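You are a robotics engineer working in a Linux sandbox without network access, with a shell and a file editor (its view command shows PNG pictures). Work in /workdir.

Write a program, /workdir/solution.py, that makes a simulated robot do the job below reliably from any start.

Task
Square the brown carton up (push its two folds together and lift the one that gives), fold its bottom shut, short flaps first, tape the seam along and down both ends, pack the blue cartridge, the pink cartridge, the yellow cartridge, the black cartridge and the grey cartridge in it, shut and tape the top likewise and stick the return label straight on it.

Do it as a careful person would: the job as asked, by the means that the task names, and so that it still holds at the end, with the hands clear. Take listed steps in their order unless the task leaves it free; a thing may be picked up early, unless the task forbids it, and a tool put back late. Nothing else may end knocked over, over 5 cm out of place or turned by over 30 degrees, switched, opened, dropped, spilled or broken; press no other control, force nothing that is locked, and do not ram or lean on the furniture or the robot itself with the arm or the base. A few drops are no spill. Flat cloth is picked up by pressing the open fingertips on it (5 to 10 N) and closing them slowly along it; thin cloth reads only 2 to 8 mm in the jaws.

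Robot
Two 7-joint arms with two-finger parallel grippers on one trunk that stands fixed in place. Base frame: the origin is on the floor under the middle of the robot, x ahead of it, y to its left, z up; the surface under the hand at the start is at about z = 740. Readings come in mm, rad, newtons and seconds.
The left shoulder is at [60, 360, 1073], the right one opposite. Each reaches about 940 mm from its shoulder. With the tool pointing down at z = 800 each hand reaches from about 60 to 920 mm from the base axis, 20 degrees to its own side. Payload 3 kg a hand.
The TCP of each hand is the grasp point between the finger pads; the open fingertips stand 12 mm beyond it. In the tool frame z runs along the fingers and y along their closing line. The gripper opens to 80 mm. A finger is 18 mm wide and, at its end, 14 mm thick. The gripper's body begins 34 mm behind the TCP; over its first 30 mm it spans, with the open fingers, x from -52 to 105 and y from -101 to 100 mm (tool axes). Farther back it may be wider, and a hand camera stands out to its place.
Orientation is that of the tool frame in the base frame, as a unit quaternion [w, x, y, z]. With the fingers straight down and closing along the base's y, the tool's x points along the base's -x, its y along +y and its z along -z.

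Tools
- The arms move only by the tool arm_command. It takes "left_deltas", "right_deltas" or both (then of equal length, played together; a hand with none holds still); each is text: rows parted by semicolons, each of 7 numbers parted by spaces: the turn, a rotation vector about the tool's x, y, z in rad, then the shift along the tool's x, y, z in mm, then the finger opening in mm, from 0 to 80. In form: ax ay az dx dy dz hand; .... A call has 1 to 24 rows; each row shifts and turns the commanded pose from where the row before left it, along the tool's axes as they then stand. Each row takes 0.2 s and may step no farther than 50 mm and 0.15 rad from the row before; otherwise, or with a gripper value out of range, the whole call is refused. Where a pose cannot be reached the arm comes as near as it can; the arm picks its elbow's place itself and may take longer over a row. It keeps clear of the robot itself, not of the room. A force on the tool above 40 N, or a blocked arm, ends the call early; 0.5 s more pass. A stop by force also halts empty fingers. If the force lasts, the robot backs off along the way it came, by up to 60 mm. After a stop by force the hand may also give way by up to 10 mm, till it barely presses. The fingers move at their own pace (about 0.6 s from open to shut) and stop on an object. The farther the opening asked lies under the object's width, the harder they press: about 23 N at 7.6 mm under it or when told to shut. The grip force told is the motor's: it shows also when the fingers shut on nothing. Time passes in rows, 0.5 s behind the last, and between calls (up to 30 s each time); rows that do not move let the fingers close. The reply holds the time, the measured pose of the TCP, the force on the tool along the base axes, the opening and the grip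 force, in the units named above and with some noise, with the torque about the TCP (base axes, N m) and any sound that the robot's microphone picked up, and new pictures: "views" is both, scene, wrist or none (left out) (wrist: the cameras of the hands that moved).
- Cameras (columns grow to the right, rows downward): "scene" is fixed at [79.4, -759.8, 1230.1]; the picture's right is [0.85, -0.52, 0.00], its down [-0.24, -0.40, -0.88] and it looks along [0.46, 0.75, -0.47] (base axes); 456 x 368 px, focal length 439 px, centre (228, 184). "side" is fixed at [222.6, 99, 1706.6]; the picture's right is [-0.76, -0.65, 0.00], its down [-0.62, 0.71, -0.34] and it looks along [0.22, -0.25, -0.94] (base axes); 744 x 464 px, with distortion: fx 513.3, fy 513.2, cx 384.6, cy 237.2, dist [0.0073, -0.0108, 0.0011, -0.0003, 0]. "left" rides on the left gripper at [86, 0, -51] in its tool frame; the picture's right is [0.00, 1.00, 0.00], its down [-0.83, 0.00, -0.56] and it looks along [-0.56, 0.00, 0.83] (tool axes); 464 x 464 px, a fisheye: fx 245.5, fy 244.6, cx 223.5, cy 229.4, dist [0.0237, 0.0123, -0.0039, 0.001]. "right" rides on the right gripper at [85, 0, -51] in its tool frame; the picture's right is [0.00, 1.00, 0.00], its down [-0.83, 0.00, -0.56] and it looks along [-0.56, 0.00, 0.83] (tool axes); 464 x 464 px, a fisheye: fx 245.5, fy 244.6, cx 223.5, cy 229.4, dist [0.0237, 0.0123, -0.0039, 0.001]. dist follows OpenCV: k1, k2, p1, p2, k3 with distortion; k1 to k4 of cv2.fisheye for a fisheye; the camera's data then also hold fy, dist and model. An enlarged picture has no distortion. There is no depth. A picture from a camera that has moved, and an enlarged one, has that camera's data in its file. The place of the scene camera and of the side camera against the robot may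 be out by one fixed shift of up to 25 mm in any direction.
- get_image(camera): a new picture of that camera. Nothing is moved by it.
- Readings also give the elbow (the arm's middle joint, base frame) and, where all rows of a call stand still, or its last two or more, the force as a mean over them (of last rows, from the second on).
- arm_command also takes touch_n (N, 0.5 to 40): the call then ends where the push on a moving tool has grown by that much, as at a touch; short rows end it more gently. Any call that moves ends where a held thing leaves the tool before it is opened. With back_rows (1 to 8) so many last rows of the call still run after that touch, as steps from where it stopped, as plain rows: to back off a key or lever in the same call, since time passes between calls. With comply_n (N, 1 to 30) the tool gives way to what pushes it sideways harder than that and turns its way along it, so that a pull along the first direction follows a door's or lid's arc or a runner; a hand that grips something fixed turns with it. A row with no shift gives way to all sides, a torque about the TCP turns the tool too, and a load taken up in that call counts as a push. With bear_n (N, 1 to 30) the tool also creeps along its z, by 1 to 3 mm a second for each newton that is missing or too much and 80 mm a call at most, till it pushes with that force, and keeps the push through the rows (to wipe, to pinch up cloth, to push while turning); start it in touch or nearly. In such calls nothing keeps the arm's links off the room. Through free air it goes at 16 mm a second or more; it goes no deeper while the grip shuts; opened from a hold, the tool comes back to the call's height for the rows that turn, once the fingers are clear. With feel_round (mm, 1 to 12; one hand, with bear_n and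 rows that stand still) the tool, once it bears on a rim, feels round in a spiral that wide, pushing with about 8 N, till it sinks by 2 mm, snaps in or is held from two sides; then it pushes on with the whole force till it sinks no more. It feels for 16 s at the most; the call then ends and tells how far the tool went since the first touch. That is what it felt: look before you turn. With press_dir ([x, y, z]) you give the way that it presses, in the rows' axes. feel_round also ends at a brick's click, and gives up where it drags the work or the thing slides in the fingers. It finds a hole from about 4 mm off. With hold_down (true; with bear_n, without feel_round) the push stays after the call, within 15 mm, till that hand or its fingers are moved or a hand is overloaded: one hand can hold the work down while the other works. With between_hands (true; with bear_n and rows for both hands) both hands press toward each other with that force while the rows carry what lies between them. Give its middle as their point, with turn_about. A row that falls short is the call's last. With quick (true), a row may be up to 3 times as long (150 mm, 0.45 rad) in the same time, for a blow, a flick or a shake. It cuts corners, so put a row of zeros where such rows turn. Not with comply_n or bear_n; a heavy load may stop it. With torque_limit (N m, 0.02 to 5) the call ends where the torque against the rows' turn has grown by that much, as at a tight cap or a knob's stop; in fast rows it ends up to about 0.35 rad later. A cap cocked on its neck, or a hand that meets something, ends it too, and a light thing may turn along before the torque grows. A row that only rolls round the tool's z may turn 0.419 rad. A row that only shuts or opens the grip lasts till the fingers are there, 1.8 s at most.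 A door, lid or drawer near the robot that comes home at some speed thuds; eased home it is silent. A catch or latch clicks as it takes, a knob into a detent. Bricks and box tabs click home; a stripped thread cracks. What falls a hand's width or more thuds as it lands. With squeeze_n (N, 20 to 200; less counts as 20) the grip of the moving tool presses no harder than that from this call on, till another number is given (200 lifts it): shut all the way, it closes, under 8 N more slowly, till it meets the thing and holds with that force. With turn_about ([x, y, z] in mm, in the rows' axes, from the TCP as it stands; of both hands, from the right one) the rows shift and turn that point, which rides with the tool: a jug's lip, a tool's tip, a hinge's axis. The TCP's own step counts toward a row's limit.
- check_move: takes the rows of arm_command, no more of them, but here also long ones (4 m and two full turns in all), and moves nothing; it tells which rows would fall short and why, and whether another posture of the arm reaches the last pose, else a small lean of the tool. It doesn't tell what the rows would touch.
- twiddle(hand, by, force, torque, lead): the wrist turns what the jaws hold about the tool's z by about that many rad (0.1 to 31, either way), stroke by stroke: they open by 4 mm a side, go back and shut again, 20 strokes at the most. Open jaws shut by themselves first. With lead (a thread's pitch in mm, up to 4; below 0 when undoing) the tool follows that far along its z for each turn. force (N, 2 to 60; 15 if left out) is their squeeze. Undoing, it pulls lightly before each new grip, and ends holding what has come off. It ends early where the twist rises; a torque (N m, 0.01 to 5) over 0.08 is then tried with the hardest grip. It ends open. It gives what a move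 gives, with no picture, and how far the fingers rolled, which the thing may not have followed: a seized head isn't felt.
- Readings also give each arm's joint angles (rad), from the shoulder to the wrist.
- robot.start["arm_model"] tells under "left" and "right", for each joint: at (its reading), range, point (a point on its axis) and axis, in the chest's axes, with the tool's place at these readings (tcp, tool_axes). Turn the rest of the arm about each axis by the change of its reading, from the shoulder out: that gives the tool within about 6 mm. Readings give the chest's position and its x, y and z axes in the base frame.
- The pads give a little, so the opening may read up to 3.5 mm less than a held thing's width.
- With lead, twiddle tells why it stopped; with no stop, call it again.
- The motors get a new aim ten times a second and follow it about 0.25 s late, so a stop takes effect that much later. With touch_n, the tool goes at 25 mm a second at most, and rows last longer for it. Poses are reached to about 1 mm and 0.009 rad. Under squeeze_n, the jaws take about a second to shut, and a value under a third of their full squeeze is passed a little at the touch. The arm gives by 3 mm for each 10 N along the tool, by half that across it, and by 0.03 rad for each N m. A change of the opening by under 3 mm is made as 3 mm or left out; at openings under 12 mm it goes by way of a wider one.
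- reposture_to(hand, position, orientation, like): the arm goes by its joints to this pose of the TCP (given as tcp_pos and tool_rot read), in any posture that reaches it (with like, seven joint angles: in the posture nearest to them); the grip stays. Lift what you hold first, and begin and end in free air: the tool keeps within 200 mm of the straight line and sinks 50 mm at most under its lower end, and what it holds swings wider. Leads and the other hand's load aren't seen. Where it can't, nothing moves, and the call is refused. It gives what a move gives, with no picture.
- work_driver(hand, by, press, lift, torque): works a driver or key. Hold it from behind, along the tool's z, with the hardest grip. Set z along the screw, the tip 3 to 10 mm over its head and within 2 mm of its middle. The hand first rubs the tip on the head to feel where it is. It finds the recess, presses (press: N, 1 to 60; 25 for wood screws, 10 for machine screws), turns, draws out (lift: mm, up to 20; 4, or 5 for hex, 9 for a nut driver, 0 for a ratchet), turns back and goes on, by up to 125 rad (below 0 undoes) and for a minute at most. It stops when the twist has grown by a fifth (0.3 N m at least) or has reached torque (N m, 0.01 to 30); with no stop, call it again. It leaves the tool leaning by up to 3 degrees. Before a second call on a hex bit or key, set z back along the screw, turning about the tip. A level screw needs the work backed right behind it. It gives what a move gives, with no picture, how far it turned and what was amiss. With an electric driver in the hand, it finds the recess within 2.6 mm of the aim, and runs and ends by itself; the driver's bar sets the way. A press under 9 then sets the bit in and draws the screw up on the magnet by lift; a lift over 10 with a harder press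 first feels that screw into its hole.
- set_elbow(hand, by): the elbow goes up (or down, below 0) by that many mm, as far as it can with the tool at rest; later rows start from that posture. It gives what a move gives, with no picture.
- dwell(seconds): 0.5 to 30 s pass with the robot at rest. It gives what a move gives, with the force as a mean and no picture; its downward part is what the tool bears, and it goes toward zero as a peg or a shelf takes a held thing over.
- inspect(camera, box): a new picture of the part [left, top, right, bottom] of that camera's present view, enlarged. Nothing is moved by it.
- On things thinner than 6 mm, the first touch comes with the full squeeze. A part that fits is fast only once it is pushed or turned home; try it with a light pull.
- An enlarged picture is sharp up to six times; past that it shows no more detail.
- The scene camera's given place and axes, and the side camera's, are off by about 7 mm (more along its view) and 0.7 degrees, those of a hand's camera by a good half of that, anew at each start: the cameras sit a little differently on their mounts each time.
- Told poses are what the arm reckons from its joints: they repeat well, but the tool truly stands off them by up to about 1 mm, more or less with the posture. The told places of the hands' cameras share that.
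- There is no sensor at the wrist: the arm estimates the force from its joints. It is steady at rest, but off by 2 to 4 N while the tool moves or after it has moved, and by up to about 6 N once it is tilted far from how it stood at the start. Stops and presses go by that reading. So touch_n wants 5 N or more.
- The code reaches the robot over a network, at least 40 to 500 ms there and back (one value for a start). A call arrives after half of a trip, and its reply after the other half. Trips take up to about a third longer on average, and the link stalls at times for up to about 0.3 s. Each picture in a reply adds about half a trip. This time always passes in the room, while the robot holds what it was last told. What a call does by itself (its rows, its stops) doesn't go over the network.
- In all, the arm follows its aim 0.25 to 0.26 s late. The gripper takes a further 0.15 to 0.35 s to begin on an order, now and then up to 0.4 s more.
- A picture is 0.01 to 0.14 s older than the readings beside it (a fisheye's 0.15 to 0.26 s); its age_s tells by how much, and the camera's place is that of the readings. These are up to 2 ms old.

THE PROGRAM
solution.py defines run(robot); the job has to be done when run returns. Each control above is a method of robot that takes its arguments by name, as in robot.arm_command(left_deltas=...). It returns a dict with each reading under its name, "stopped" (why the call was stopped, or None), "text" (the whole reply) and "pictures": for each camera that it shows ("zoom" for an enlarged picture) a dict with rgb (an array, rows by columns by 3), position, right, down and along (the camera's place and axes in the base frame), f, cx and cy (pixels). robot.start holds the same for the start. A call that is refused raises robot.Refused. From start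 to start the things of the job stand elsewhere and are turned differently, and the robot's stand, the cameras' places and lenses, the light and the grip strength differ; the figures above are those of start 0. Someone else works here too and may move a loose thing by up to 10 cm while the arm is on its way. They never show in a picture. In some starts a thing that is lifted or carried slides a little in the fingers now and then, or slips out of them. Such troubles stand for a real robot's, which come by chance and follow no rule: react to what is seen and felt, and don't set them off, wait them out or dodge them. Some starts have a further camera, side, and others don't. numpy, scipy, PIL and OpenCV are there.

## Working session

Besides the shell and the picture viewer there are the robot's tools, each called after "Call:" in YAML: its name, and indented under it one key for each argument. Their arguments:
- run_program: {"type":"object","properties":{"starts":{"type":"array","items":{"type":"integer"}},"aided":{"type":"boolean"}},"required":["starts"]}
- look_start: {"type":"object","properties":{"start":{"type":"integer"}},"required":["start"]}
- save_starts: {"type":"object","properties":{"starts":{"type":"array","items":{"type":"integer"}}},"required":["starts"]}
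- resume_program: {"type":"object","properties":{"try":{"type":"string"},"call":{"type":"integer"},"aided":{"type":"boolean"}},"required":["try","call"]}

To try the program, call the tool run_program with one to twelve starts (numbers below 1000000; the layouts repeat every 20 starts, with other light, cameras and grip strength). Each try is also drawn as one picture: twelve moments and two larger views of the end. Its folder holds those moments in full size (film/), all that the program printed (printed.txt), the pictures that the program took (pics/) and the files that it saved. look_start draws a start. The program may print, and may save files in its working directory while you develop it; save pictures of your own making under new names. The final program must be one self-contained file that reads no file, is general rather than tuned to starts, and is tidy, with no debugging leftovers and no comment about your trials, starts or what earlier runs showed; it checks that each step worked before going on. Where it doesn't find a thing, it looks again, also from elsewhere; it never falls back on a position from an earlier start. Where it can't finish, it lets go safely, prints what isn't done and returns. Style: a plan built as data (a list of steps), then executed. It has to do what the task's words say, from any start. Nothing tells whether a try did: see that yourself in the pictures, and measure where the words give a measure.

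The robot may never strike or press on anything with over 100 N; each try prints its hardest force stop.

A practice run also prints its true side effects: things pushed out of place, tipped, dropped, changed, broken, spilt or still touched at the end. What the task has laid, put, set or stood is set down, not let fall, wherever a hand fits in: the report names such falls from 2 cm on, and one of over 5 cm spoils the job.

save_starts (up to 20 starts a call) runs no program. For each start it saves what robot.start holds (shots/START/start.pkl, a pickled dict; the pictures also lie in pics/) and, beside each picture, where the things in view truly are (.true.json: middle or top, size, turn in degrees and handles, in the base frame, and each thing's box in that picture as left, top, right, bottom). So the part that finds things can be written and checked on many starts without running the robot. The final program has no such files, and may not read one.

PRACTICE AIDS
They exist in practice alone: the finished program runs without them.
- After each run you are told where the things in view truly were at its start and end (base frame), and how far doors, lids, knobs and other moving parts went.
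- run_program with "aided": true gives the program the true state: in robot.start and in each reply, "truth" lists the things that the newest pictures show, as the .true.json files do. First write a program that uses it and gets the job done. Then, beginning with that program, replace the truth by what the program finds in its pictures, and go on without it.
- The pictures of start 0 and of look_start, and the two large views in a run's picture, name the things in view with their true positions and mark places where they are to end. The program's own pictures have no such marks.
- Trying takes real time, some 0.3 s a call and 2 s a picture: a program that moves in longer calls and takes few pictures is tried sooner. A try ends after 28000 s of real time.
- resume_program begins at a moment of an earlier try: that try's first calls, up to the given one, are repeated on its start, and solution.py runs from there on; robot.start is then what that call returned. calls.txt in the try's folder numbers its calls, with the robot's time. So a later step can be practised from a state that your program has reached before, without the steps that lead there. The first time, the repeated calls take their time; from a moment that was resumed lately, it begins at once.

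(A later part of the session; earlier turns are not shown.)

```bash
cd /workdir && wc -l src/*.py && cat src/a_base.py src/b_arms.py
```

```text
  158 src/a_base.py
  213 src/b_arms.py
  502 src/c_eyes.py
  153 src/d_poses.py
  390 src/e_job.py
   28 src/f_run.py
   17 src/t_truth.py
  111 src/z_dev.py
 1572 total
"""Square up a flat carton, tape its bottom, pack five cartridges, tape its top and label it.

Lengths are in mm, angles in degrees and forces in N, all in the robot's base frame.
"""
import itertools
from collections import Counter, namedtuple

import cv2
import numpy as np
from scipy.optimize import least_squares
from scipy.spatial.transform import Rotation

# ------------------------------------------------------------------ sizes

TABLE = 740.0
SAFE = TABLE + 330                  # a hand at this height clears everything on the table
LENGTH, WIDTH, DEPTH = 220.0, 150.0, 102.0      # the carton between its creases
CARD, FLAP = 3.5, 75.0              # thickness of the card, length of a flap
RIM_INVERTED = TABLE + FLAP + DEPTH     # creases of the upper long flaps, bottom up
RIM_UPRIGHT = TABLE + CARD + DEPTH - 2      # the same, standing on its shut bottom
SHORT_DROP = 4.0                    # the short flaps are creased this much lower
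CARTRIDGE = np.array([84.0, 24.0, 40.0])
CARTRIDGE_TOP = TABLE + 44          # as it stands in the tray
CHIP = 31.0                         # its gold chip lies this far from the middle of its top
LABEL = np.array([100.0, 64.0])
LABEL_HEIGHT = TABLE + 75           # of the label in its feeder
TIP = 12.0                          # the fingertips stand this far beyond the TCP
FINGER = 14.0                       # thickness of a fingertip
WRIST = 210.0, 88.0                 # the wrist's middle lies this far behind the TCP and off the tool's axis
REACH = 700.0                       # from the shoulder to the wrist's middle
CAMERA = np.array([86.0, 0.0, -51.0])       # in the tool frame
CAMERA_TILT = 34.0                  # its view leans this far from the fingers toward the tool's -x
COLOURS = ('blue', 'pink', 'yellow', 'black', 'grey')
ATTEMPTS = 4                        # at any one step
HANDS = ('left', 'right')
SIDE = {'left': -1, 'right': 1}
PARKED = {'left': np.array([430, 300, SAFE + 20]), 'right': np.array([400, -650, SAFE + 20])}
X, Y, Z = np.eye(3)


class Trouble(Exception):
    """A step did not work."""


def require(condition, complaint):
    if not condition:
        raise Trouble(complaint)


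# ------------------------------------------------------------------ geometry

def sin(angle):
    return np.sin(np.radians(angle))


def cos(angle):
    return np.cos(np.radians(angle))


def wrap(angle, period=360):
    return (angle + period / 2) % period - period / 2


def unit(vector):
    return np.asarray(vector, float) / np.linalg.norm(vector)


def heading(yaw):
    return np.array([cos(yaw), sin(yaw), 0.0])


def yaw_of(vector):
    return np.degrees(np.arctan2(vector[1], vector[0]))


def turn(axis, angle):
    return Rotation.from_rotvec(unit(axis) * np.radians(angle)).as_matrix()


def rotation_vector(matrix):
    return Rotation.from_matrix(matrix).as_rotvec()


def axes(z, x):
    """Orientation with the given z axis and its x axis as near to x as can be."""
    z = unit(z)
    y = unit(np.cross(z, x))
    return np.column_stack([np.cross(y, z), y, z])


def leaning(toward, tilt, x):
    """Orientation of a hand that points down and leans its wrist toward a direction."""
    return axes(-Z * cos(tilt) - toward * sin(tilt), x)


def sweep(start, end, step):
    return np.linspace(start, end, int(np.ceil(abs(end - start) / step)) + 1)


class Place(namedtuple('Place', 'x y yaw')):
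    """A place on the table with its axes: u along the yaw and w to the left of it."""

    @property
    def u(self):
        return heading(self.yaw)

    @property
    def w(self):
        return heading(self.yaw + 90)

    def at(self, u=0.0, w=0.0, z=0.0):
        return np.array([self.x, self.y, z]) + self.u * u + self.w * w

    def shifted(self, u=0.0, w=0.0, yaw=0.0):
        return Place(*self.at(u, w)[:2], self.yaw + yaw)

    def toward(self, other, share):
        return Place(*(a + (b - a) * share for a, b in zip(self, other)))

    def distance(self, other):
        return np.hypot(self.x - other.x, self.y - other.y)

    def near(self, other, distance, angle):
        return self.distance(other) < distance and abs(wrap(self.yaw - other.yaw)) < angle


class Pose(namedtuple('Pose', 'p R grip')):
    """Position, orientation and opening of a hand."""

    def moved(self, shift):
        return self._replace(p=self.p + shift)

    def raised(self, height):
        return self.moved(Z * max(0.0, height - self.p[2]))

    def opened(self, grip):
        return self._replace(grip=grip)

    def point(self, local):
        return self.p + self.R @ local


def pose_with(local, point, R, grip):
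    """The pose that puts a point given in the tool frame on a point in the room."""
    return Pose(point - R @ np.asarray(local, float), R, grip)


def tips_on(point, R, grip, normal):
    """The pose in which both fingertips touch a surface with their edges on both sides of a point."""
    edge = -8 * np.clip(normal @ R[:, 0] / 0.15, -1, 1)
    return pose_with((edge, 0, TIP - 1), point, R, grip)


def by_hand(pairs):
    """Turn a list of {hand: pose} into {hand: list of poses}."""
    return {hand: [pair[hand] for pair in pairs] for hand in pairs[0]}


# ------------------------------------------------------------------ arms

class Kinematics:
    """Chooses postures of one arm that stay away from its joint limits."""

    def __init__(self, model, chest):
        self.rest = np.array(model['at'])
        self.points = np.array(model['point']) + chest
        self.axes = np.array([unit(axis) for axis in model['axis']])
        self.tcp = np.array(model['tcp']) + chest
        self.tool = np.array(model['tool_axes']).T
        self.low, self.high = np.array(model['range']).T
        self.skew = np.array([np.cross(np.eye(3), axis) for axis in self.axes])

    def forward(self, q):
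        """Tool position and orientation, joint points and joint axes for a stack of postures."""
        angle = (q - self.rest)[..., None, None]
        turns = np.eye(3) + np.sin(angle) * self.skew + (1 - np.cos(angle)) * (self.skew @ self.skew)
        R, shift, points, directions = np.tile(np.eye(3), (len(q), 1, 1)), np.zeros((len(q), 3)), [], []
        for i, point in enumerate(self.points):
            points.append(R @ point + shift)
            directions.append(R @ self.axes[i])
            R = R @ turns[:, i]
            shift = points[-1] - R @ point
        return R @ self.tcp + shift, R @ self.tool, np.stack(points, 1), np.stack(directions, 1)

    def strain(self, q):
        """How awkward the postures are, and the gradient of that."""
        near = np.maximum(0, 0.6 - (q - self.low)) - np.maximum(0, 0.6 - (self.high - q))
        gradient = -6 * near
        gradient[:, 2] += 0.4 * q[:, 2]
        return 3 * (near ** 2).sum(1) + 0.2 * q[:, 2] ** 2, gradient

    def solve(self, pose, q, rounds):
        for k in range(rounds):
            p, R, points, directions = self.forward(q)
            error = np.c_[(pose.p - p) / 300, rotation_vector(pose.R @ R.transpose(0, 2, 1))]
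            Jt = np.concatenate([np.cross(directions, p[:, None] - points) / 300, directions], 2)
            J = Jt.transpose(0, 2, 1)
            inverse = Jt @ np.linalg.inv(J @ Jt + 1e-3 * np.eye(6))
            step = inverse @ error[..., None]
            if k < rounds - 4:
                step -= 0.25 * (np.eye(7) - inverse @ J) @ self.strain(q)[1][..., None]
            step = step[..., 0]
            step *= np.minimum(1, 0.4 / (np.abs(step).max(1, keepdims=True) + 1e-9))
            q = np.clip(q + step, self.low + 0.02, self.high - 0.02)
        return q, self.strain(q)[0] + 100 * np.linalg.norm(error, axis=1)

    def posture(self, poses):
        """The best posture in which to begin a path, and the worst strain along the path."""
        wrist = poses[0].point(-200 * Z) - self.points[0]
        swing = np.arctan2(wrist[1], wrist[0]) * self.axes[0, 2]
        seeds = [[swing, 0.3, 0, 2, bend, 1.2, roll] for bend in (-1.3, 0, 1.3) for roll in (-2.6, -0.8, 1.0)]
        first, worst = self.solve(poses[0], np.array(seeds), 40)
        q = first
        for pose in poses[1:]:
            q, strain = self.solve(pose, q, 16)
            worst = np.maximum(worst, strain)
        return first[worst.argmin()], worst.min()


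class Arms:
    """Moves the hands through poses and keeps track of what they were told."""

    def __init__(self, robot):
        self.robot = robot
        self.reading = robot.start
        chest = np.array(robot.start['chest position'], float)
        self.kinematics = {hand: Kinematics(robot.start['arm_model'][hand], chest) for hand in HANDS}
        self.aim = {hand: self.pose(hand) for hand in HANDS}

    def pose(self, hand):
        quaternion = np.roll(self.reading[hand + '_tool_rot'], -1)
        return Pose(np.array(self.reading[hand + '_tcp_pos'], float),
                    Rotation.from_quat(quaternion).as_matrix(), self.width(hand))

    def width(self, hand):
        return float(np.clip(self.reading[hand + '_grip_width'], 0, 80))

    def force(self, hand):
        return np.array(self.reading[hand + '_wrist_force'], float)

    def shoulder(self, hand):
        return self.kinematics[hand].points[0]

    def strain(self, **paths):
        return max(self.kinematics[hand].posture(path)[1] for hand, path in paths.items())

    def rows(self, paths, step, swing):
        """Cut the paths into rows of equal count for all hands."""
        rows = {hand: [] for hand in paths}
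        now = {hand: self.aim[hand] for hand in paths}
        for goals in zip(*paths.values()):
            goals = dict(zip(paths, goals))
            turns = {hand: rotation_vector(now[hand].R.T @ goals[hand].R) for hand in paths}
            count = int(np.ceil(max(max(np.linalg.norm(goals[hand].p - now[hand].p) / step,
                                        np.linalg.norm(turns[hand]) / swing, 1) for hand in paths)))
            for hand, goal in goals.items():
                R, part = now[hand].R, turns[hand] / count
                for _ in range(count):
                    rows[hand].append([*part, *R.T @ (goal.p - now[hand].p) / count, goal.grip])
                    R = R @ Rotation.from_rotvec(part).as_matrix()
            now = goals
        return rows

    def move(self, step=40, swing=0.14, hold=0, touch=None, **paths):
        """Move one hand or both through poses. With touch, tell whether they met something."""
        paths = {hand: [path] if isinstance(path, Pose) else list(path) for hand, path in paths.items()}
        rows = self.rows(paths, step, swing)
        for hand, path in paths.items():
            rows[hand] += [[0] * 6 + [path[-1].grip]] * hold
        options = {'touch_n': touch} if touch else {}
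        for i in range(0, len(rows[hand]), 24):
            text = {hand + '_deltas': ';'.join(' '.join('%.5f' % v for v in row) for row in rows[hand][i:i + 24])
                    for hand in paths}
            self.reading = self.robot.arm_command(views='none', **text, **options)
            if self.reading['stopped']:
                for hand in HANDS:
                    grip = rows[hand][i][-1] if hand in paths else self.aim[hand].grip
                    self.aim[hand] = self.pose(hand).opened(grip)
                require(touch and 'as much as was asked' in self.reading['stopped'], self.reading['stopped'])
                return True
        for hand, path in paths.items():
            self.aim[hand] = path[-1]
        for hand in paths:
            self.check_arrival(hand)
        return False

    def check_arrival(self, hand):
        pose, aim = self.pose(hand), self.aim[hand]
        give = np.linalg.norm(self.force(hand))
        if (np.linalg.norm(pose.p - aim.p) > 6 + 0.5 * give
                or np.linalg.norm(rotation_vector(pose.R.T @ aim.R)) > 0.08 + 0.003 * give):
            self.aim[hand] = pose.opened(aim.grip)
            raise Trouble('the %s hand fell short of its pose' % hand)

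    def shift(self, shift, *hands, **options):
        return self.move(**{hand: self.aim[hand].moved(shift) for hand in hands}, **options)

    def wait(self, seconds):
        self.reading = self.robot.dwell(seconds=seconds)

    def grip(self, hand, opening):
        self.move(**{hand: self.aim[hand].opened(opening)}, hold=4)
        return self.width(hand)

    def within_reach(self, hand, pose):
        """The pose, drawn toward the shoulder as far as it has to be for the arm to reach it with ease."""
        for _ in range(40):
            arm = pose.point(-WRIST[0] * Z) - self.shoulder(hand)
            along = arm @ pose.R[:, 2]
            if np.hypot(along, np.sqrt(arm @ arm - along ** 2) - WRIST[1]) < REACH:
                break
            pose = pose.moved(-5 * unit(arm * [1, 1, 0]))
        return pose

    def climb(self, hand, pose, height):
        """The way up from a pose to a height."""
        return [self.within_reach(hand, pose.raised(z)) for z in np.linspace(pose.p[2], height, 5)[1:]]

    def rise(self, *hands, height=SAFE):
        low = {hand: self.climb(hand, self.aim[hand], height) for hand in hands if self.aim[hand].p[2] < height - 1}
        if low:
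            self.move(**low, step=48)

    def swing_to(self, hand, pose, posture):
        """Go by the joints to a pose, in a posture like the given one. Tell whether there is a way."""
        quaternion = np.roll(Rotation.from_matrix(pose.R).as_quat(), 1)
        grip = self.aim[hand].grip
        try:
            self.reading = self.robot.reposture_to(hand=hand, position=pose.p.tolist(),
                                                   orientation=quaternion.tolist(), like=posture.tolist())
        except self.robot.Refused:
            return False
        if self.reading['stopped']:
            self.aim[hand] = self.pose(hand).opened(grip)
            raise Trouble(self.reading['stopped'])
        self.aim[hand] = pose.opened(grip)
        self.check_arrival(hand)
        return True

    def travel(self, hand, pose, then):
        """Swing to a pose in a posture that suits the poses that follow; break a wide swing halfway."""
        kinematics = self.kinematics[hand]
        posture, _ = kinematics.posture([pose, *then[::max(1, len(then) // 8)], then[-1]])
        halfway = (posture + self.reading[hand + '_joint angles']) / 2
        p, R = (part[0] for part in kinematics.forward(halfway[None])[:2])
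        middle = (self.aim[hand].p + pose.p) / 2
        if np.linalg.norm(p - middle) > 160 or p[2] < min(self.aim[hand].p[2], pose.p[2]) - 35:
            self.swing_to(hand, self.within_reach(hand, Pose(p + (middle - p) / 3, R, 0).raised(middle[2])), halfway)
        return self.swing_to(hand, pose, posture)

    def bring(self, height=SAFE, **paths):
        """Bring the hands through free air to the beginnings of their paths, but no lower than height."""
        self.rise(*paths, height=height)
        goals = {hand: self.within_reach(hand, path[0].raised(height)) for hand, path in paths.items()}
        waiting = list(paths)
        for aside in (0, 0, 80, 80, 160, 160):
            waiting = [hand for hand in waiting
                       if not self.travel(hand, goals[hand].moved(-SIDE[hand] * aside * Y), paths[hand])]
        require(not waiting, 'there is no way for the %s hand' % ' and the '.join(waiting))
        if any(np.linalg.norm(self.aim[hand].p - goal.p) > 1 for hand, goal in goals.items()):
            self.move(**goals)

    def approach(self, height=SAFE, **paths):
        """Bring the hands over the beginnings of their paths and down onto them."""
        self.bring(height, **paths)
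        self.move(**{hand: self.climb(hand, path[0], height)[-2::-1] + path[:1] for hand, path in paths.items()},
                  step=30, hold=1)

    def park(self, *hands):
        homes = {hand: Pose(PARKED[hand], axes(-Z, -X), self.aim[hand].grip) for hand in hands}
        self.bring(**{hand: [home] for hand, home in homes.items() if np.linalg.norm(self.aim[hand].p - home.p) > 1})
```

```bash
cd /workdir && cat src/d_poses.py
```

```text
# ------------------------------------------------------------------ where the hands go

def pressing_flat(flat, lift):
    """Fingertips of both hands on top of the flat carton."""
    return {hand: tips_on(flat.at(110 * side, 0, TABLE + 11.3 + 1.3 * side + lift),
                          leaning(side * flat.u, 20, side * flat.u), 60, Z) for hand, side in SIDE.items()}


def fold_line(angle):
    """Where along the flat carton its rising fold is kept while it opens."""
    return (LENGTH + WIDTH) / 2 + np.interp(angle, [35, 60], [0, 20])


def backstop(flat, angle, squeeze):
    """The left hand against the fold that stays on the table."""
    tilt = np.interp(angle, [48, 85], [0, 33])
    u = fold_line(angle) - LENGTH - WIDTH * cos(angle) + squeeze
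    return pose_with((-9, 0, TIP), flat.at(u, 0, TABLE + 2 + 18 * sin(tilt)), leaning(-flat.u, tilt, -flat.u), 50)


def between_folds(flat, angle, squeeze):
    """Both hands against the two folds of the carton, which is opened to an angle."""
    fold = flat.at(fold_line(angle) - squeeze / 2, 0, TABLE + 9 + WIDTH * sin(angle))
    return {'left': backstop(flat, angle, squeeze / 2), 'right': pose_with((-9, 0, 0), fold, axes(-Z, flat.u), 50)}


def astride_fold(flat, crease, angle, press, grip=16):
    """The right fingers astride the raised fold, whose wall is hinged at u = crease."""
    steep = np.interp(angle, [25, 55], [72, 60])
    inset = 16 / sin(steep) if angle < steep else 16 * (sin(steep) + cos(steep) * cos(angle) / sin(angle))
    u = crease + (WIDTH - press) * cos(angle) + CARD * sin(angle) - inset
    roof = flat.at(u, 0, TABLE + 2 * CARD + (WIDTH - press) * sin(angle))
    return pose_with((0, grip / 2, TIP), roof, leaning(flat.u, 90 - steep, -flat.w), grip)


def standing_up(tube, angle, goal, hand, skew):
    """A pinch on the upper bottom flap of the lying carton, and the way that stands it up at goal."""
    side = SIDE[hand]
    ahead = tube.w * cos(skew) - side * tube.u * sin(skew)
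    flap = tube.at(WIDTH * cos(angle) + 50 * side, 10 - DEPTH / 2 - FLAP, TABLE + 1.5 * CARD + WIDTH * sin(angle))
    pinch = Pose(flap, axes(ahead, side * tube.u), 0)
    middle = tube.shifted(WIDTH / 2 * cos(angle))
    path = []
    for share in np.linspace(0, 1, 13):
        place, pitch = middle.toward(goal, share), 90 * share
        R = turn(Z, place.yaw - tube.yaw) @ turn(tube.u, -pitch)
        height = TABLE + 15 + (CARD + WIDTH / 2) * cos(pitch) + (DEPTH / 2 + FLAP) * sin(pitch)
        offset = pinch.p - middle.at(z=TABLE + CARD + WIDTH / 2)
        path.append(Pose(place.at(z=height) + R @ offset, R @ pinch.R, 0))
    return pinch, path


def on_flap(hinge, inward, x, angle, reach, tilt, grip, face=1, gap=0):
    """The inner fingertip on the outer (face 1) or inner (face -1) side of a flap that leans inward by angle."""
    R = leaning(-inward, tilt, x)
    inner = np.sign(R[:, 1] @ inward)
    along = inward * sin(angle) + Z * cos(angle)
    normal = face * (Z * sin(angle) - inward * cos(angle))
    if face > 0 and angle < -tilt:
        edge = hinge + along * FLAP + normal * CARD / 2 - inward * gap
        return pose_with((0, inner * (grip / 2 + FINGER), TIP - 15), edge, R, grip)
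    clear = (CARD if face > 0 else 0) + FINGER / 2 * abs(R[:, 1] @ normal) + gap
    return pose_with((0, inner * (grip + FINGER) / 2, TIP), hinge + along * reach + normal * clear, R, grip)


def on_short_flaps(box, rim, shear, angle, gap=0):
    across = box.w * sin(shear) + box.u * cos(shear)
    reach, tilt = np.interp(angle, [90, 130], [50, 42]), np.interp(angle, [110, 152], [25, 15])
    return {hand: on_flap(box.at(side * LENGTH / 2, 0, rim - SHORT_DROP), -side * np.cross(across, Z), -across,
                          angle, reach, tilt, 80, gap=gap) for hand, side in SIDE.items()}


def on_long_flaps(box, rim, angle, gap=0):
    reach = np.interp(angle, [-15, 20, 70], [60, 48, 40])
    tilt, grip = np.interp(angle, [-20, 15], [15, 35]), np.interp(angle, [-70, -25], [10, 80])
    return {hand: on_flap(box.at(0, side * WIDTH / 2, rim), -side * box.w, side * box.u,
                          angle, reach, tilt, grip, gap=gap) for hand, side in SIDE.items()}


def inside_long_flaps(box, rim, angle, gap=0):
    tilt, grip = np.interp(angle, [-70, -30], [15, 25]), np.interp(angle, [-90, -30], [40, 80])
    return {hand: on_flap(box.at(0, side * WIDTH / 2, rim), -side * box.w, side * box.u,
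                          angle, 55, tilt, grip, face=-1, gap=gap) for hand, side in SIDE.items()}


def squeezing(box, height, gap, ends):
    """Both hands against the end walls or the long walls of the carton."""
    across, half = (box.u, LENGTH / 2) if ends else (box.w, WIDTH / 2)
    return {hand: tips_on(box.at(z=height) + side * across * (half + CARD + gap),
                          leaning(side * across, 15, side * across), 60, side * across)
            for hand, side in SIDE.items()}


def rolling(box, height, gap, pitch, roll):
    """Both hands against the end walls, pitched down from level and rolled about the carton's length."""
    poses = {}
    for hand, side in SIDE.items():
        out = side * box.u
        R = turn(box.u, roll) @ leaning(out, 90 - pitch, out * sin(pitch) - Z * cos(pitch))
        poses[hand] = tips_on(box.at(side * (LENGTH / 2 + CARD + gap), 0, height), R, 60, out)
    return poses


def holding_down(box, rim, angle):
    """The left fingertips on the nearer long flap, clear of the seam."""
    spot = box.at(0, 22 * sin(angle) - CARD * cos(angle) - WIDTH / 2, rim + 22 * cos(angle) + CARD * sin(angle))
    return tips_on(spot, leaning(-box.w, 55, Z), 70, Z)


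ROLLER = np.array([223.0, -32.0, 29.0])     # in the gun's frame: from the handle's middle, on the table
ROLLER_RADIUS = 12.0
GUN_OUTLINE = (120, 25, 52), (-61, 0, 10), (223, -32, 12)      # circles round its roll, its butt and its roller
GUN_GRASP = Pose(np.array([54.0, 0.0, 30.0]), axes(-Z, -X), 0)


def gun_lying(place, grasp, lift=0):
    """The right hand on the gun that lies on the table."""
    R = turn(Z, place.yaw)
    return Pose(place.at(z=TABLE + lift) + R @ grasp.p, R @ grasp.R, 0)


def gun_working(box, rim, grasp, along, height, lean):
    """The right hand with the gun's roller over the seam, its handle leaning ahead."""
    R = turn(box.w, lean) @ axes(box.w, -Z)
    return Pose(box.at(along, 0, rim + CARD + height) + R @ (grasp.p - ROLLER), R @ grasp.R, 0)


def cartridge_pinch(place):
    """A slanted pinch on one upper corner of a cartridge, so that its other end hangs low in the carton."""
    along = place.u * np.sign(place.u[1])
    return Pose(place.at(z=TABLE + 41) - 34 * along, leaning(-along, 27, along), 42)


def in_carton(box, w, lift=0, grip=0):
    """The left hand as deep in the open carton as it fits."""
    return Pose(box.at(7, w, TABLE + 75 + lift), axes(-Z, -box.u), grip)


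def label_pinch(label, back, lift, grip):
    """The left fingers at the end of the label that stands out of its feeder."""
    return Pose(label.at(-46 - back, 0, TABLE + 78 + lift), leaning(-label.u, 30, -label.w), grip)


def laying(spot, back, lift, grip=0):
    """The left fingertips with the label's end, behind and above the spot that its middle is to lie on."""
    return pose_with(TIP * Z, spot.at(-back, 0, RIM_UPRIGHT + CARD + lift), leaning(-spot.u, 45, -spot.w), grip)


def dabbing(spot, u, lift, grip=30):
    """The right fingertips on the label."""
    return tips_on(spot.at(u, 0, RIM_UPRIGHT + CARD + lift), leaning(spot.u, 25, spot.u), grip, Z)
```

```bash
cd /workdir && cat src/e_job.py
```

```text
# ------------------------------------------------------------------ the job

class Job:
    """The steps of the job. Each looks before it acts and checks afterwards; each may be tried again."""

    def __init__(self, robot):
        self.arms = Arms(robot)
        self.eyes = Eyes(robot, self.arms)
        self.carton = None          # as it was seen last
        self.seen = None            # the arms' reading at that time
        self.hopes = []             # what it may have become since
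        self.put_back = None        # how to get rid of what a hand holds
        self.grasp = GUN_GRASP
        self.filled = 0.0

    def look(self):
        if self.seen is not self.arms.reading:
            self.carton = self.eyes.carton([*self.hopes, self.carton])
            self.seen, self.hopes = self.arms.reading, []
        return self.carton

    def let_go(self):
        """Set down what is held and take both hands up and away."""
        arms = self.arms
        put_back, self.put_back = self.put_back, None
        if put_back:
            put_back()
        for hand in HANDS:
            if arms.aim[hand].grip < 12:
                arms.grip(hand, arms.width(hand) + 14)
        arms.rise(*HANDS)
        arms.park(*HANDS)

    def find_gun(self, guess):
        return self.eyes.find('tape gun', 'right', guess,
                              lambda gun: gun_lying(gun, GUN_GRASP, 170).opened(80), match_gun)

    def find_cartridge(self, colour, guess):
        return self.eyes.find(colour + ' cartridge', 'left', guess,
                              lambda place: cartridge_pinch(place).moved(Z * 110).opened(80),
                              lambda view, spot: match_cartridge(colour, view, spot))

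    def survey(self):
        views = self.eyes.survey()
        flat = Carton(Place(550, -250, -90), None, 1, 0, 0, 0, 0)
        middle = rough_place(views['right'][1::2], brown, lambda place: flat.centred(place).shape(),
                             flat.place, TABLE + 8, 420, range(-180, 0, 6))
        self.carton = flat.centred(middle)
        self.feeder = rough_place(views['left'], navy, feeder_shape, Place(550, 200, 0), TABLE + 50, 320,
                                  range(-45, 45, 6))
        self.cartridges = cartridges(views['left'][-1], Place(550, 50, 0), 320, 2, range(-180, 0, 6))
        row = [self.cartridges[colour] for colour in COLOURS if colour in self.cartridges]
        require(len(row) > 1, 'the cartridges are not to be seen')
        self.tray = Place(*np.median(row, 0))
        beside = Place(middle.x, middle.y - 330, 0)
        self.gun = match_gun(views['right'][-1], beside) or self.find_gun(beside)
        self.left_limit = min(place.y for place in row) - 58
        self.right_limit = max(self.gun.at(u, w)[1] + radius for u, w, radius in GUN_OUTLINE)
        edge = table_edge(views['right'][-1], middle)
        self.spot = Place(max(edge.x + 135, 435), self.left_limit - 224, -105)

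    def centre_flat(self):
        arms, flat = self.arms, self.look().middle
        goal = Place(self.spot.x, (self.left_limit + self.right_limit) / 2, -90)
        self.hopes = [self.carton.centred(goal)]
        way = [pressing_flat(flat.toward(goal, share), -2.5) for share in np.linspace(0, 1, 6)]
        arms.approach(**by_hand([pressing_flat(flat, 15), *way]))
        arms.move(**way[0], step=4, hold=2)
        arms.move(**by_hand(way[1:]), step=15, swing=0.05)
        arms.move(**pressing_flat(goal, 60))
        require(self.look().middle.near(goal, 12, 6), 'the flat carton did not slide along')

    def square(self):
        arms, flat = self.arms, self.look().place.shifted(WIDTH / 2)
        if self.carton.shear > 15:
            return
        self.hopes = [self.carton._replace(shear=30).centred(flat)]
        squeezes = {2: 23, 7: 23, 12: 20, 20: 14, 30: 10, 40: 7, 50: 6, 60: 5, 70: 5, 80: 5}
        opening = [between_folds(flat, angle, squeeze) for angle, squeeze in squeezes.items()]
        arms.approach(**by_hand([between_folds(flat, 2, -20), *opening]))
        arms.move(**opening[0], step=3, hold=2)
        arms.move(**opening[1], step=2, hold=1)
        arms.move(**by_hand(opening[2:]), step=6, hold=2)
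        arms.move(**by_hand([between_folds(flat, angle, 0) for angle in (70, 60, 50, 40, 32, 25)]), step=10)
        arms.move(**between_folds(flat, 25, -16))
        require(self.look().shear > 15, 'the fold did not give')

    def overfold(self):
        """Fold the walls well past square, since the card springs back."""
        arms, tube = self.arms, self.look()
        if tube.shear > 72:
            return

        def crease(angle):
            return fold_line(angle) - WIDTH * cos(angle)

        flat, low = tube.place.shifted(LENGTH / 2 - crease(tube.shear)), tube.shear - 5
        self.hopes = [tube._replace(place=flat.shifted(crease(85) + 10 - LENGTH / 2), shear=82)]
        rising = [{'left': backstop(flat, angle, 0), 'right': astride_fold(flat, crease(angle), angle, 0)}
                  for angle in sweep(low, 85, 8)]
        presses = {92: 7.5, 100: 7, 110: 6, 120: 4, 128: 2, 135: 0}
        over = [astride_fold(flat, crease(85), angle, press) for angle, press in presses.items()]
        presses = {120: 1, 110: 3, 100: 4, 90: 4, 84: 1}
        back = [astride_fold(flat, crease(85) + 10, angle, press) for angle, press in presses.items()]
        start = {'left': backstop(flat, low, -10),
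                 'right': astride_fold(flat, crease(low), low, 0, 45)}
        arms.approach(left=[start['left'].moved(Z * 40), rising[-1]['left']], right=[start['right'].moved(Z * 50), *over])
        arms.move(**start, step=10)
        arms.move(**by_hand(rising[:1] * 3))
        arms.move(**by_hand(rising), step=5, hold=1)
        arms.move(right=astride_fold(flat, crease(85), 85, 7.5), step=3, hold=1)
        arms.shift(flat.u * -12, 'left', step=4)
        arms.shift(flat.u * -110 + Z * 200, 'left')
        arms.move(right=over, step=5)
        arms.wait(4)
        arms.move(right=back, step=6, hold=2)
        arms.shift(Z * 15 + flat.u * 8, 'right', step=3)
        require(self.look().shear > 72, 'the walls sprang back')

    def stand_up(self):
        if self.look().rim:
            return
        self.slide_to(Place(self.spot.x + 20, self.left_limit - 150, -90))
        arms, tube = self.arms, self.carton
        self.hopes = [tube._replace(place=self.spot, rim=RIM_INVERTED)]
        pinch, way = standing_up(tube.place, tube.shear, self.spot, 'left', 30)
        ready = pinch.moved(-45 * pinch.R[:, 2]).opened(40)

        def set_down():
            arms.shift(Z * -40, 'left', step=3, touch=6)
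            arms.grip('left', 30)
            arms.shift(-30 * arms.aim['left'].R[:, 2], 'left')

        arms.park('right')
        arms.approach(left=[ready, *way])
        self.put_back = set_down
        arms.move(left=pinch.opened(40), step=12)
        require(1.5 < arms.grip('left', 0) < 6, 'the flap is not between the fingers')
        arms.move(left=way, step=25, swing=0.1)
        self.put_back = None
        set_down()
        require(self.look().rim, 'the carton does not stand')

    def fold_short(self):
        self.slide_to(self.spot)
        arms, (box, rim, shear) = self.arms, self.carton[:3]
        self.hopes = [self.carton.with_flaps(short=88)]
        way = [on_short_flaps(box, rim, np.interp(angle, [30, 90], [shear, 90]), angle) for angle in sweep(0, 156, 8)]
        arms.approach(**by_hand([on_short_flaps(box, rim, shear, 0, gap=20), *way]))
        arms.move(**by_hand(way), step=8)
        arms.wait(6)
        arms.move(**by_hand(way[:7:-1]), step=12)
        carton = self.look()
        require(min(carton.left, carton.right) > 65, 'a short flap stands up again')

    def fold_long(self):
        self.slide_to(self.taping_place())
        arms, carton = self.arms, self.carton
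        box, rim, start = carton.place, carton.rim, min(carton.near, carton.far)
        self.hopes = [carton.with_flaps(long=38)]
        way = [on_long_flaps(box, rim, angle) for angle in sweep(start, 99, 8)]
        arms.approach(**by_hand([on_long_flaps(box, rim, start, gap=15), *way]))
        arms.move(**by_hand(way), step=7)
        arms.wait(10)
        arms.move(**by_hand([on_long_flaps(box, rim, angle) for angle in sweep(90, 15, 10)]), step=12)
        carton = self.look()
        require(min(carton.near, carton.far) > 22, 'a long flap stands up again')

    def taping_place(self):
        """Where the carton has to stand for the right arm to run the gun over it and down both ends."""
        place = self.spot._replace(y=np.clip(-330, self.right_limit + 140, self.left_limit - 140))
        offset = place.at() - self.arms.shoulder('right')
        swing = np.interp(np.hypot(*offset[:2]), [370, 430, 480, 530, 580], [125, 116, 107, 85, 65])
        return place._replace(yaw=yaw_of(offset) + swing - 270)

    def slide_to(self, goal):
        """Slide and turn the carton on the table between both hands, unless it is there already."""
        arms, carton = self.arms, self.look()
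        if carton.middle.near(goal, 22, 7):
            return
        self.hopes = [carton.centred(goal)]
        height = carton.rim - 26 if carton.rim else TABLE + CARD + 0.8 * WIDTH * sin(carton.shear)
        offset = 0 if carton.rim else 0.3 * WIDTH * cos(carton.shear)
        places = [carton.middle.toward(goal, share).shifted(offset) for share in np.linspace(0, 1, 9)]
        walls = (True, False) if carton.rim and min(carton.near, carton.far) > -10 else (True,)
        ways = {ends: [squeezing(place, height, -2.5, ends) for place in places] for ends in walls}
        ends = min(ways, key=lambda ends: arms.strain(**by_hand(ways[ends][::4])))
        arms.approach(**by_hand([squeezing(places[0], height, 18, ends), *ways[ends]]))
        arms.move(**ways[ends][0], step=5, hold=2)
        arms.move(**by_hand(ways[ends]), step=20, swing=0.1, hold=2)
        arms.move(**squeezing(places[-1], height, 20, ends), step=6)
        require(self.look().middle.near(goal, 22, 7), 'the carton did not slide along')

    def take_gun(self):
        arms = self.arms
        self.slide_to(self.taping_place())
        arms.park('left')
        self.gun = self.find_gun(self.gun)
        grasp = gun_lying(self.gun, GUN_GRASP).opened(45)
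        arms.move(right=grasp.moved(Z * 50))
        arms.move(right=grasp, step=15)
        require(17 < arms.grip('right', 0) < 26, 'the handle is not between the fingers')
        self.put_back = self.lay_gun_down
        arms.shift(Z * 30, 'right', step=8)
        arms.rise('right')
        require(17 < arms.width('right') < 26, 'the gun has slipped')

    def tape(self):
        """Shut the long flaps and tape them together, then run the tape up one end, along and down the other."""
        arms, carton = self.arms, self.carton
        box, rim, start = carton.place, carton.rim, min(carton.near, carton.far, 82)
        self.hopes = [carton.with_flaps(short=90, long=90)]

        def gun(along, height, lean, aside=0):
            return gun_working(box.shifted(w=aside), rim, self.grasp, along, height, lean)

        wall = LENGTH / 2 + CARD + ROLLER_RADIUS
        shutting = [gun(-104, 10 + FLAP * cos(angle), 5, WIDTH / 2 - FLAP * sin(angle)) for angle in sweep(start, 90, 8)]
        first = [gun(-wall - 15, 60, -30), gun(-wall - 12, -35, -30), gun(-wall + 7, -35, -30), gun(-wall + 7, -13, -30),
                 gun(-wall - 5, -4, -30), gun(-wall - 5, 25, -20), gun(-104, 25, 5), gun(-104, 10, 5)]
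        last = [gun(106, 22, 5), gun(wall + 6, 22, 65), gun(wall + 6, -6, 65), gun(wall - 4, -12, 65), gun(wall - 4, -38, 65)]
        holding = [holding_down(box, rim, angle) for angle in sweep(start, 90, 8)]

        def along_and_down():
            arms.move(right=gun(106, 10, 5), step=8, hold=2)
            arms.move(right=last[:3], step=10)
            arms.move(right=last[3], step=3, hold=2)
            arms.move(right=last[4], step=3, hold=2)
            arms.move(right=[gun(wall + 4, -50, 65), gun(wall + 4, -50, 35)], step=4, swing=0.08, hold=2)
            arms.move(right=[gun(wall + 40, -50, 35), gun(wall + 40, 60, 10), gun(60, 100, 0)], step=15)

        arms.approach(left=[holding[0].moved(Z * 15), *holding])
        arms.move(left=holding + [holding[-1].moved(Z * -9)], step=4, hold=2)
        arms.bring(right=[gun(0, 130, 0), *first, *last])
        arms.move(right=[shutting[0].moved(Z * 20)], step=20)
        arms.move(right=shutting, step=5, hold=2)
        along_and_down()
        arms.move(right=first[:2], step=20)
        arms.move(right=first[2], step=3, hold=2)
        arms.move(right=first[3], step=3, hold=2)
        arms.move(right=first[4:], step=5, hold=2)
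        along_and_down()
        arms.shift(Z * 30, 'left', step=10)

    def lay_gun_down(self):
        arms, home = self.arms, gun_lying(self.gun, self.grasp)
        if arms.width('right') < 10:
            return
        arms.shift(Z * 20, 'left', step=10)
        arms.bring(right=[home])
        arms.park('left')
        arms.move(right=home.moved(Z * 15), step=25)
        arms.move(right=home.moved(Z * -6), step=3, touch=6)
        arms.grip('right', 45)
        arms.shift(Z * 50, 'right', step=15)

    def return_gun(self):
        self.lay_gun_down()
        self.put_back = None
        require(self.find_gun(self.gun).near(self.gun, 30, 15), 'the gun does not lie in its place')

    def check_tape(self):
        self.slide_to(self.spot)
        arms, carton = self.arms, self.carton
        require(min(carton.near, carton.far) > 70, 'the tape does not hold the flaps')
        views = self.eyes.look(**{hand: looking(carton.place.shifted(yaw=90 + 90 * side), 300, carton.rim - TABLE + 190)
                                  for hand, side in SIDE.items()})
        self.seen = arms.reading
        self.gaps = tape_gaps(views, carton.place, carton.rim)

    def flip(self):
        arms, box, goal = self.arms, self.look().place, self.spot
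        if self.carton.rim == RIM_UPRIGHT:
            return
        self.hopes = [Carton(goal, RIM_UPRIGHT, 90, 0, 0, 0, 0)]
        low, high, down = RIM_INVERTED + CARD - 62, TABLE + 195, TABLE + 62
        options = []
        for roll in (180, -180):
            way = [rolling(box, np.interp(pitch, [0, 45], [high, low + 25]), -3, pitch, 0) for pitch in (45, 30, 15, 0)]
            way += [rolling(box.toward(goal, share), high, -3, 0, roll * share) for share in np.linspace(0, 1, 13)[1:]]
            way += [rolling(goal, np.interp(pitch, [-25, 0], [down + 25, high]), -3, pitch, roll) for pitch in (-12, -25)]
            options.append((arms.strain(**by_hand(way[::2])), roll, way))
        _, roll, way = min(options, key=lambda option: option[0])
        arms.approach(**by_hand([rolling(box, low, 18, 45, 0), *way]))
        arms.move(**rolling(box, low, -3, 45, 0), step=5, hold=2)
        arms.move(**by_hand(way), step=20, swing=0.12, hold=2)
        arms.move(**rolling(goal, down, -3, -25, roll), step=4, hold=2)
        arms.move(**by_hand([rolling(goal, down + rise, gap, -25, roll) for rise, gap in ((0, 5), (25, 25))]), step=6)
        arms.rise(*HANDS)
        require(self.look().rim == RIM_UPRIGHT, 'the carton does not stand on its bottom')

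    def spread(self):
        arms, carton = self.arms, self.look()
        box, rim, start = carton.place, carton.rim, max(carton.near, carton.far)
        self.hopes = [carton.with_flaps(long=-82)]
        way = [inside_long_flaps(box, rim, angle) for angle in sweep(start, -140, 8)]
        arms.approach(**by_hand([inside_long_flaps(box, rim, start, gap=18), *way]))
        arms.move(**by_hand(way), step=8)
        arms.wait(6)
        arms.move(**by_hand([inside_long_flaps(box, rim, angle) for angle in sweep(-132, -60, 8)]), step=12)
        carton = self.look()
        require(max(carton.near, carton.far) < -70, 'a long flap stands up again')
        self.filled = contents(self.eyes.views.values(), carton.place)

    def pack(self, colour, entry, slot):
        arms, box = self.arms, self.look().place
        arms.park('right')
        self.cartridges[colour] = self.find_cartridge(colour, self.cartridges.get(colour, self.tray))
        pinch = cartridge_pinch(self.cartridges[colour])

        def put_back():
            if arms.width('left') > 10:
                arms.approach(left=[pinch.moved(Z * 30).opened(0)])
                arms.move(left=pinch.opened(0), step=4, touch=6)

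        arms.move(left=pinch.moved(Z * 40))
        arms.move(left=pinch, step=12)
        require(20 < arms.grip('left', 0) < 27, 'the cartridge is not between the fingers')
        self.put_back = put_back
        arms.shift(Z * 50, 'left', step=12)
        arms.approach(left=[in_carton(box, entry, 50), in_carton(box, slot)])
        arms.move(left=in_carton(box, entry, 2), step=8)
        arms.move(left=[in_carton(box, slot, 2), in_carton(box, slot)], step=5, hold=1)
        require(arms.width('left') > 20, 'the cartridge has slipped')
        self.put_back = None
        arms.grip('left', 33)
        arms.move(left=in_carton(box, slot / 2, 60, 33), step=15)
        box = self.look().place
        before, self.filled = self.filled, contents(self.eyes.views.values(), box)

    def stick_label(self):
        arms, spot = self.arms, self.look().place.shifted(w=-44)
        arms.park('right')
        label = self.eyes.find('label', 'left', self.feeder.shifted(-33), lambda place: looking(place, 125, 275),
                               match_label)
        pinch = [label_pinch(label, *way) for way in ((19, 22, 40), (0, 0, 40), (-2, 3, 25), (-3, 7, 12), (-3, 13, 0))]
        arms.approach(left=pinch)
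        arms.move(left=pinch[1], step=8, hold=1)
        arms.move(left=pinch[2:], hold=5)
        arms.move(left=[label_pinch(label, -10, 42, 0), label_pinch(label, -30, 107, 0)], step=5, hold=2)
        arc = [laying(spot, np.sqrt(92 ** 2 - lift ** 2) - 50, lift) for lift in (72, 62, 50, 40, 30, 20, 12)]
        arms.approach(left=[laying(spot, 20, 95), *arc])
        arms.move(left=arc, step=5, hold=2)
        arms.approach(TABLE + 260, right=[dabbing(spot, 30, 20), dabbing(spot, -48, 0)])
        arms.move(right=dabbing(spot, 30, -4), step=4, hold=2)
        arms.move(left=laying(spot, 42, 14, 8), step=2, hold=5)
        arms.move(left=[laying(spot, 60, 14, 8), laying(spot, 80, 40, 8)], step=3, hold=2)
        arms.move(left=laying(spot, 160, 200, 8))
        arms.shift(Z * 12, 'right')
        for grip, rows in ((10, (36, 14, -8, -30, -50)), (40, (-50, -30, -8, 14, 36))):
            arms.move(right=[dabbing(spot, u, lift, grip) for u in rows for lift in (8, -4, -4, -4, 8)], step=8)
        arms.park('left')
        view = self.eyes.look(right=looking(spot.shifted(yaw=105), 30, 330))['right']
        label = match_label(view, spot, RIM_UPRIGHT + CARD)
        require(label and label.near(spot, 25, 8), 'the label does not lie straight on the carton')

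    def finish(self):
        self.arms.park(*HANDS)


Step = namedtuple('Step', 'name action arguments back', defaults=((), 0))   # back: steps to redo if it fails


def shutting(part):
    return [Step('fold the short %s flaps' % part, Job.fold_short),
            Step('fold the long %s flaps' % part, Job.fold_long, back=1),
            Step('take the tape gun for the %s' % part, Job.take_gun),
            Step('tape the %s' % part, Job.tape, back=1),
            Step('put the tape gun back after the %s' % part, Job.return_gun),
            Step('check the tape on the %s' % part, Job.check_tape, back=3)]


PLAN = [
    Step('find the things', Job.survey),
    Step('slide the flat carton clear', Job.centre_flat),
    Step('push the folds together and open the carton', Job.square),
    Step('square the carton', Job.overfold, back=1),
    Step('stand the carton bottom up', Job.stand_up, back=2),
    *shutting('bottom'),
    Step('turn the carton over', Job.flip),
    Step('spread the long top flaps', Job.spread),
    Step('pack the blue cartridge', Job.pack, ('blue', 30, 30)),
    Step('pack the pink cartridge', Job.pack, ('pink', -1, 32)),
    Step('pack the yellow cartridge', Job.pack, ('yellow', -30, -30)),
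    Step('pack the black cartridge', Job.pack, ('black', 1, -32)),
    Step('pack the grey cartridge', Job.pack, ('grey', 0, 0)),
    *shutting('top'),
    Step('stick the label on', Job.stick_label),
    Step('take the hands clear', Job.finish),
]
```

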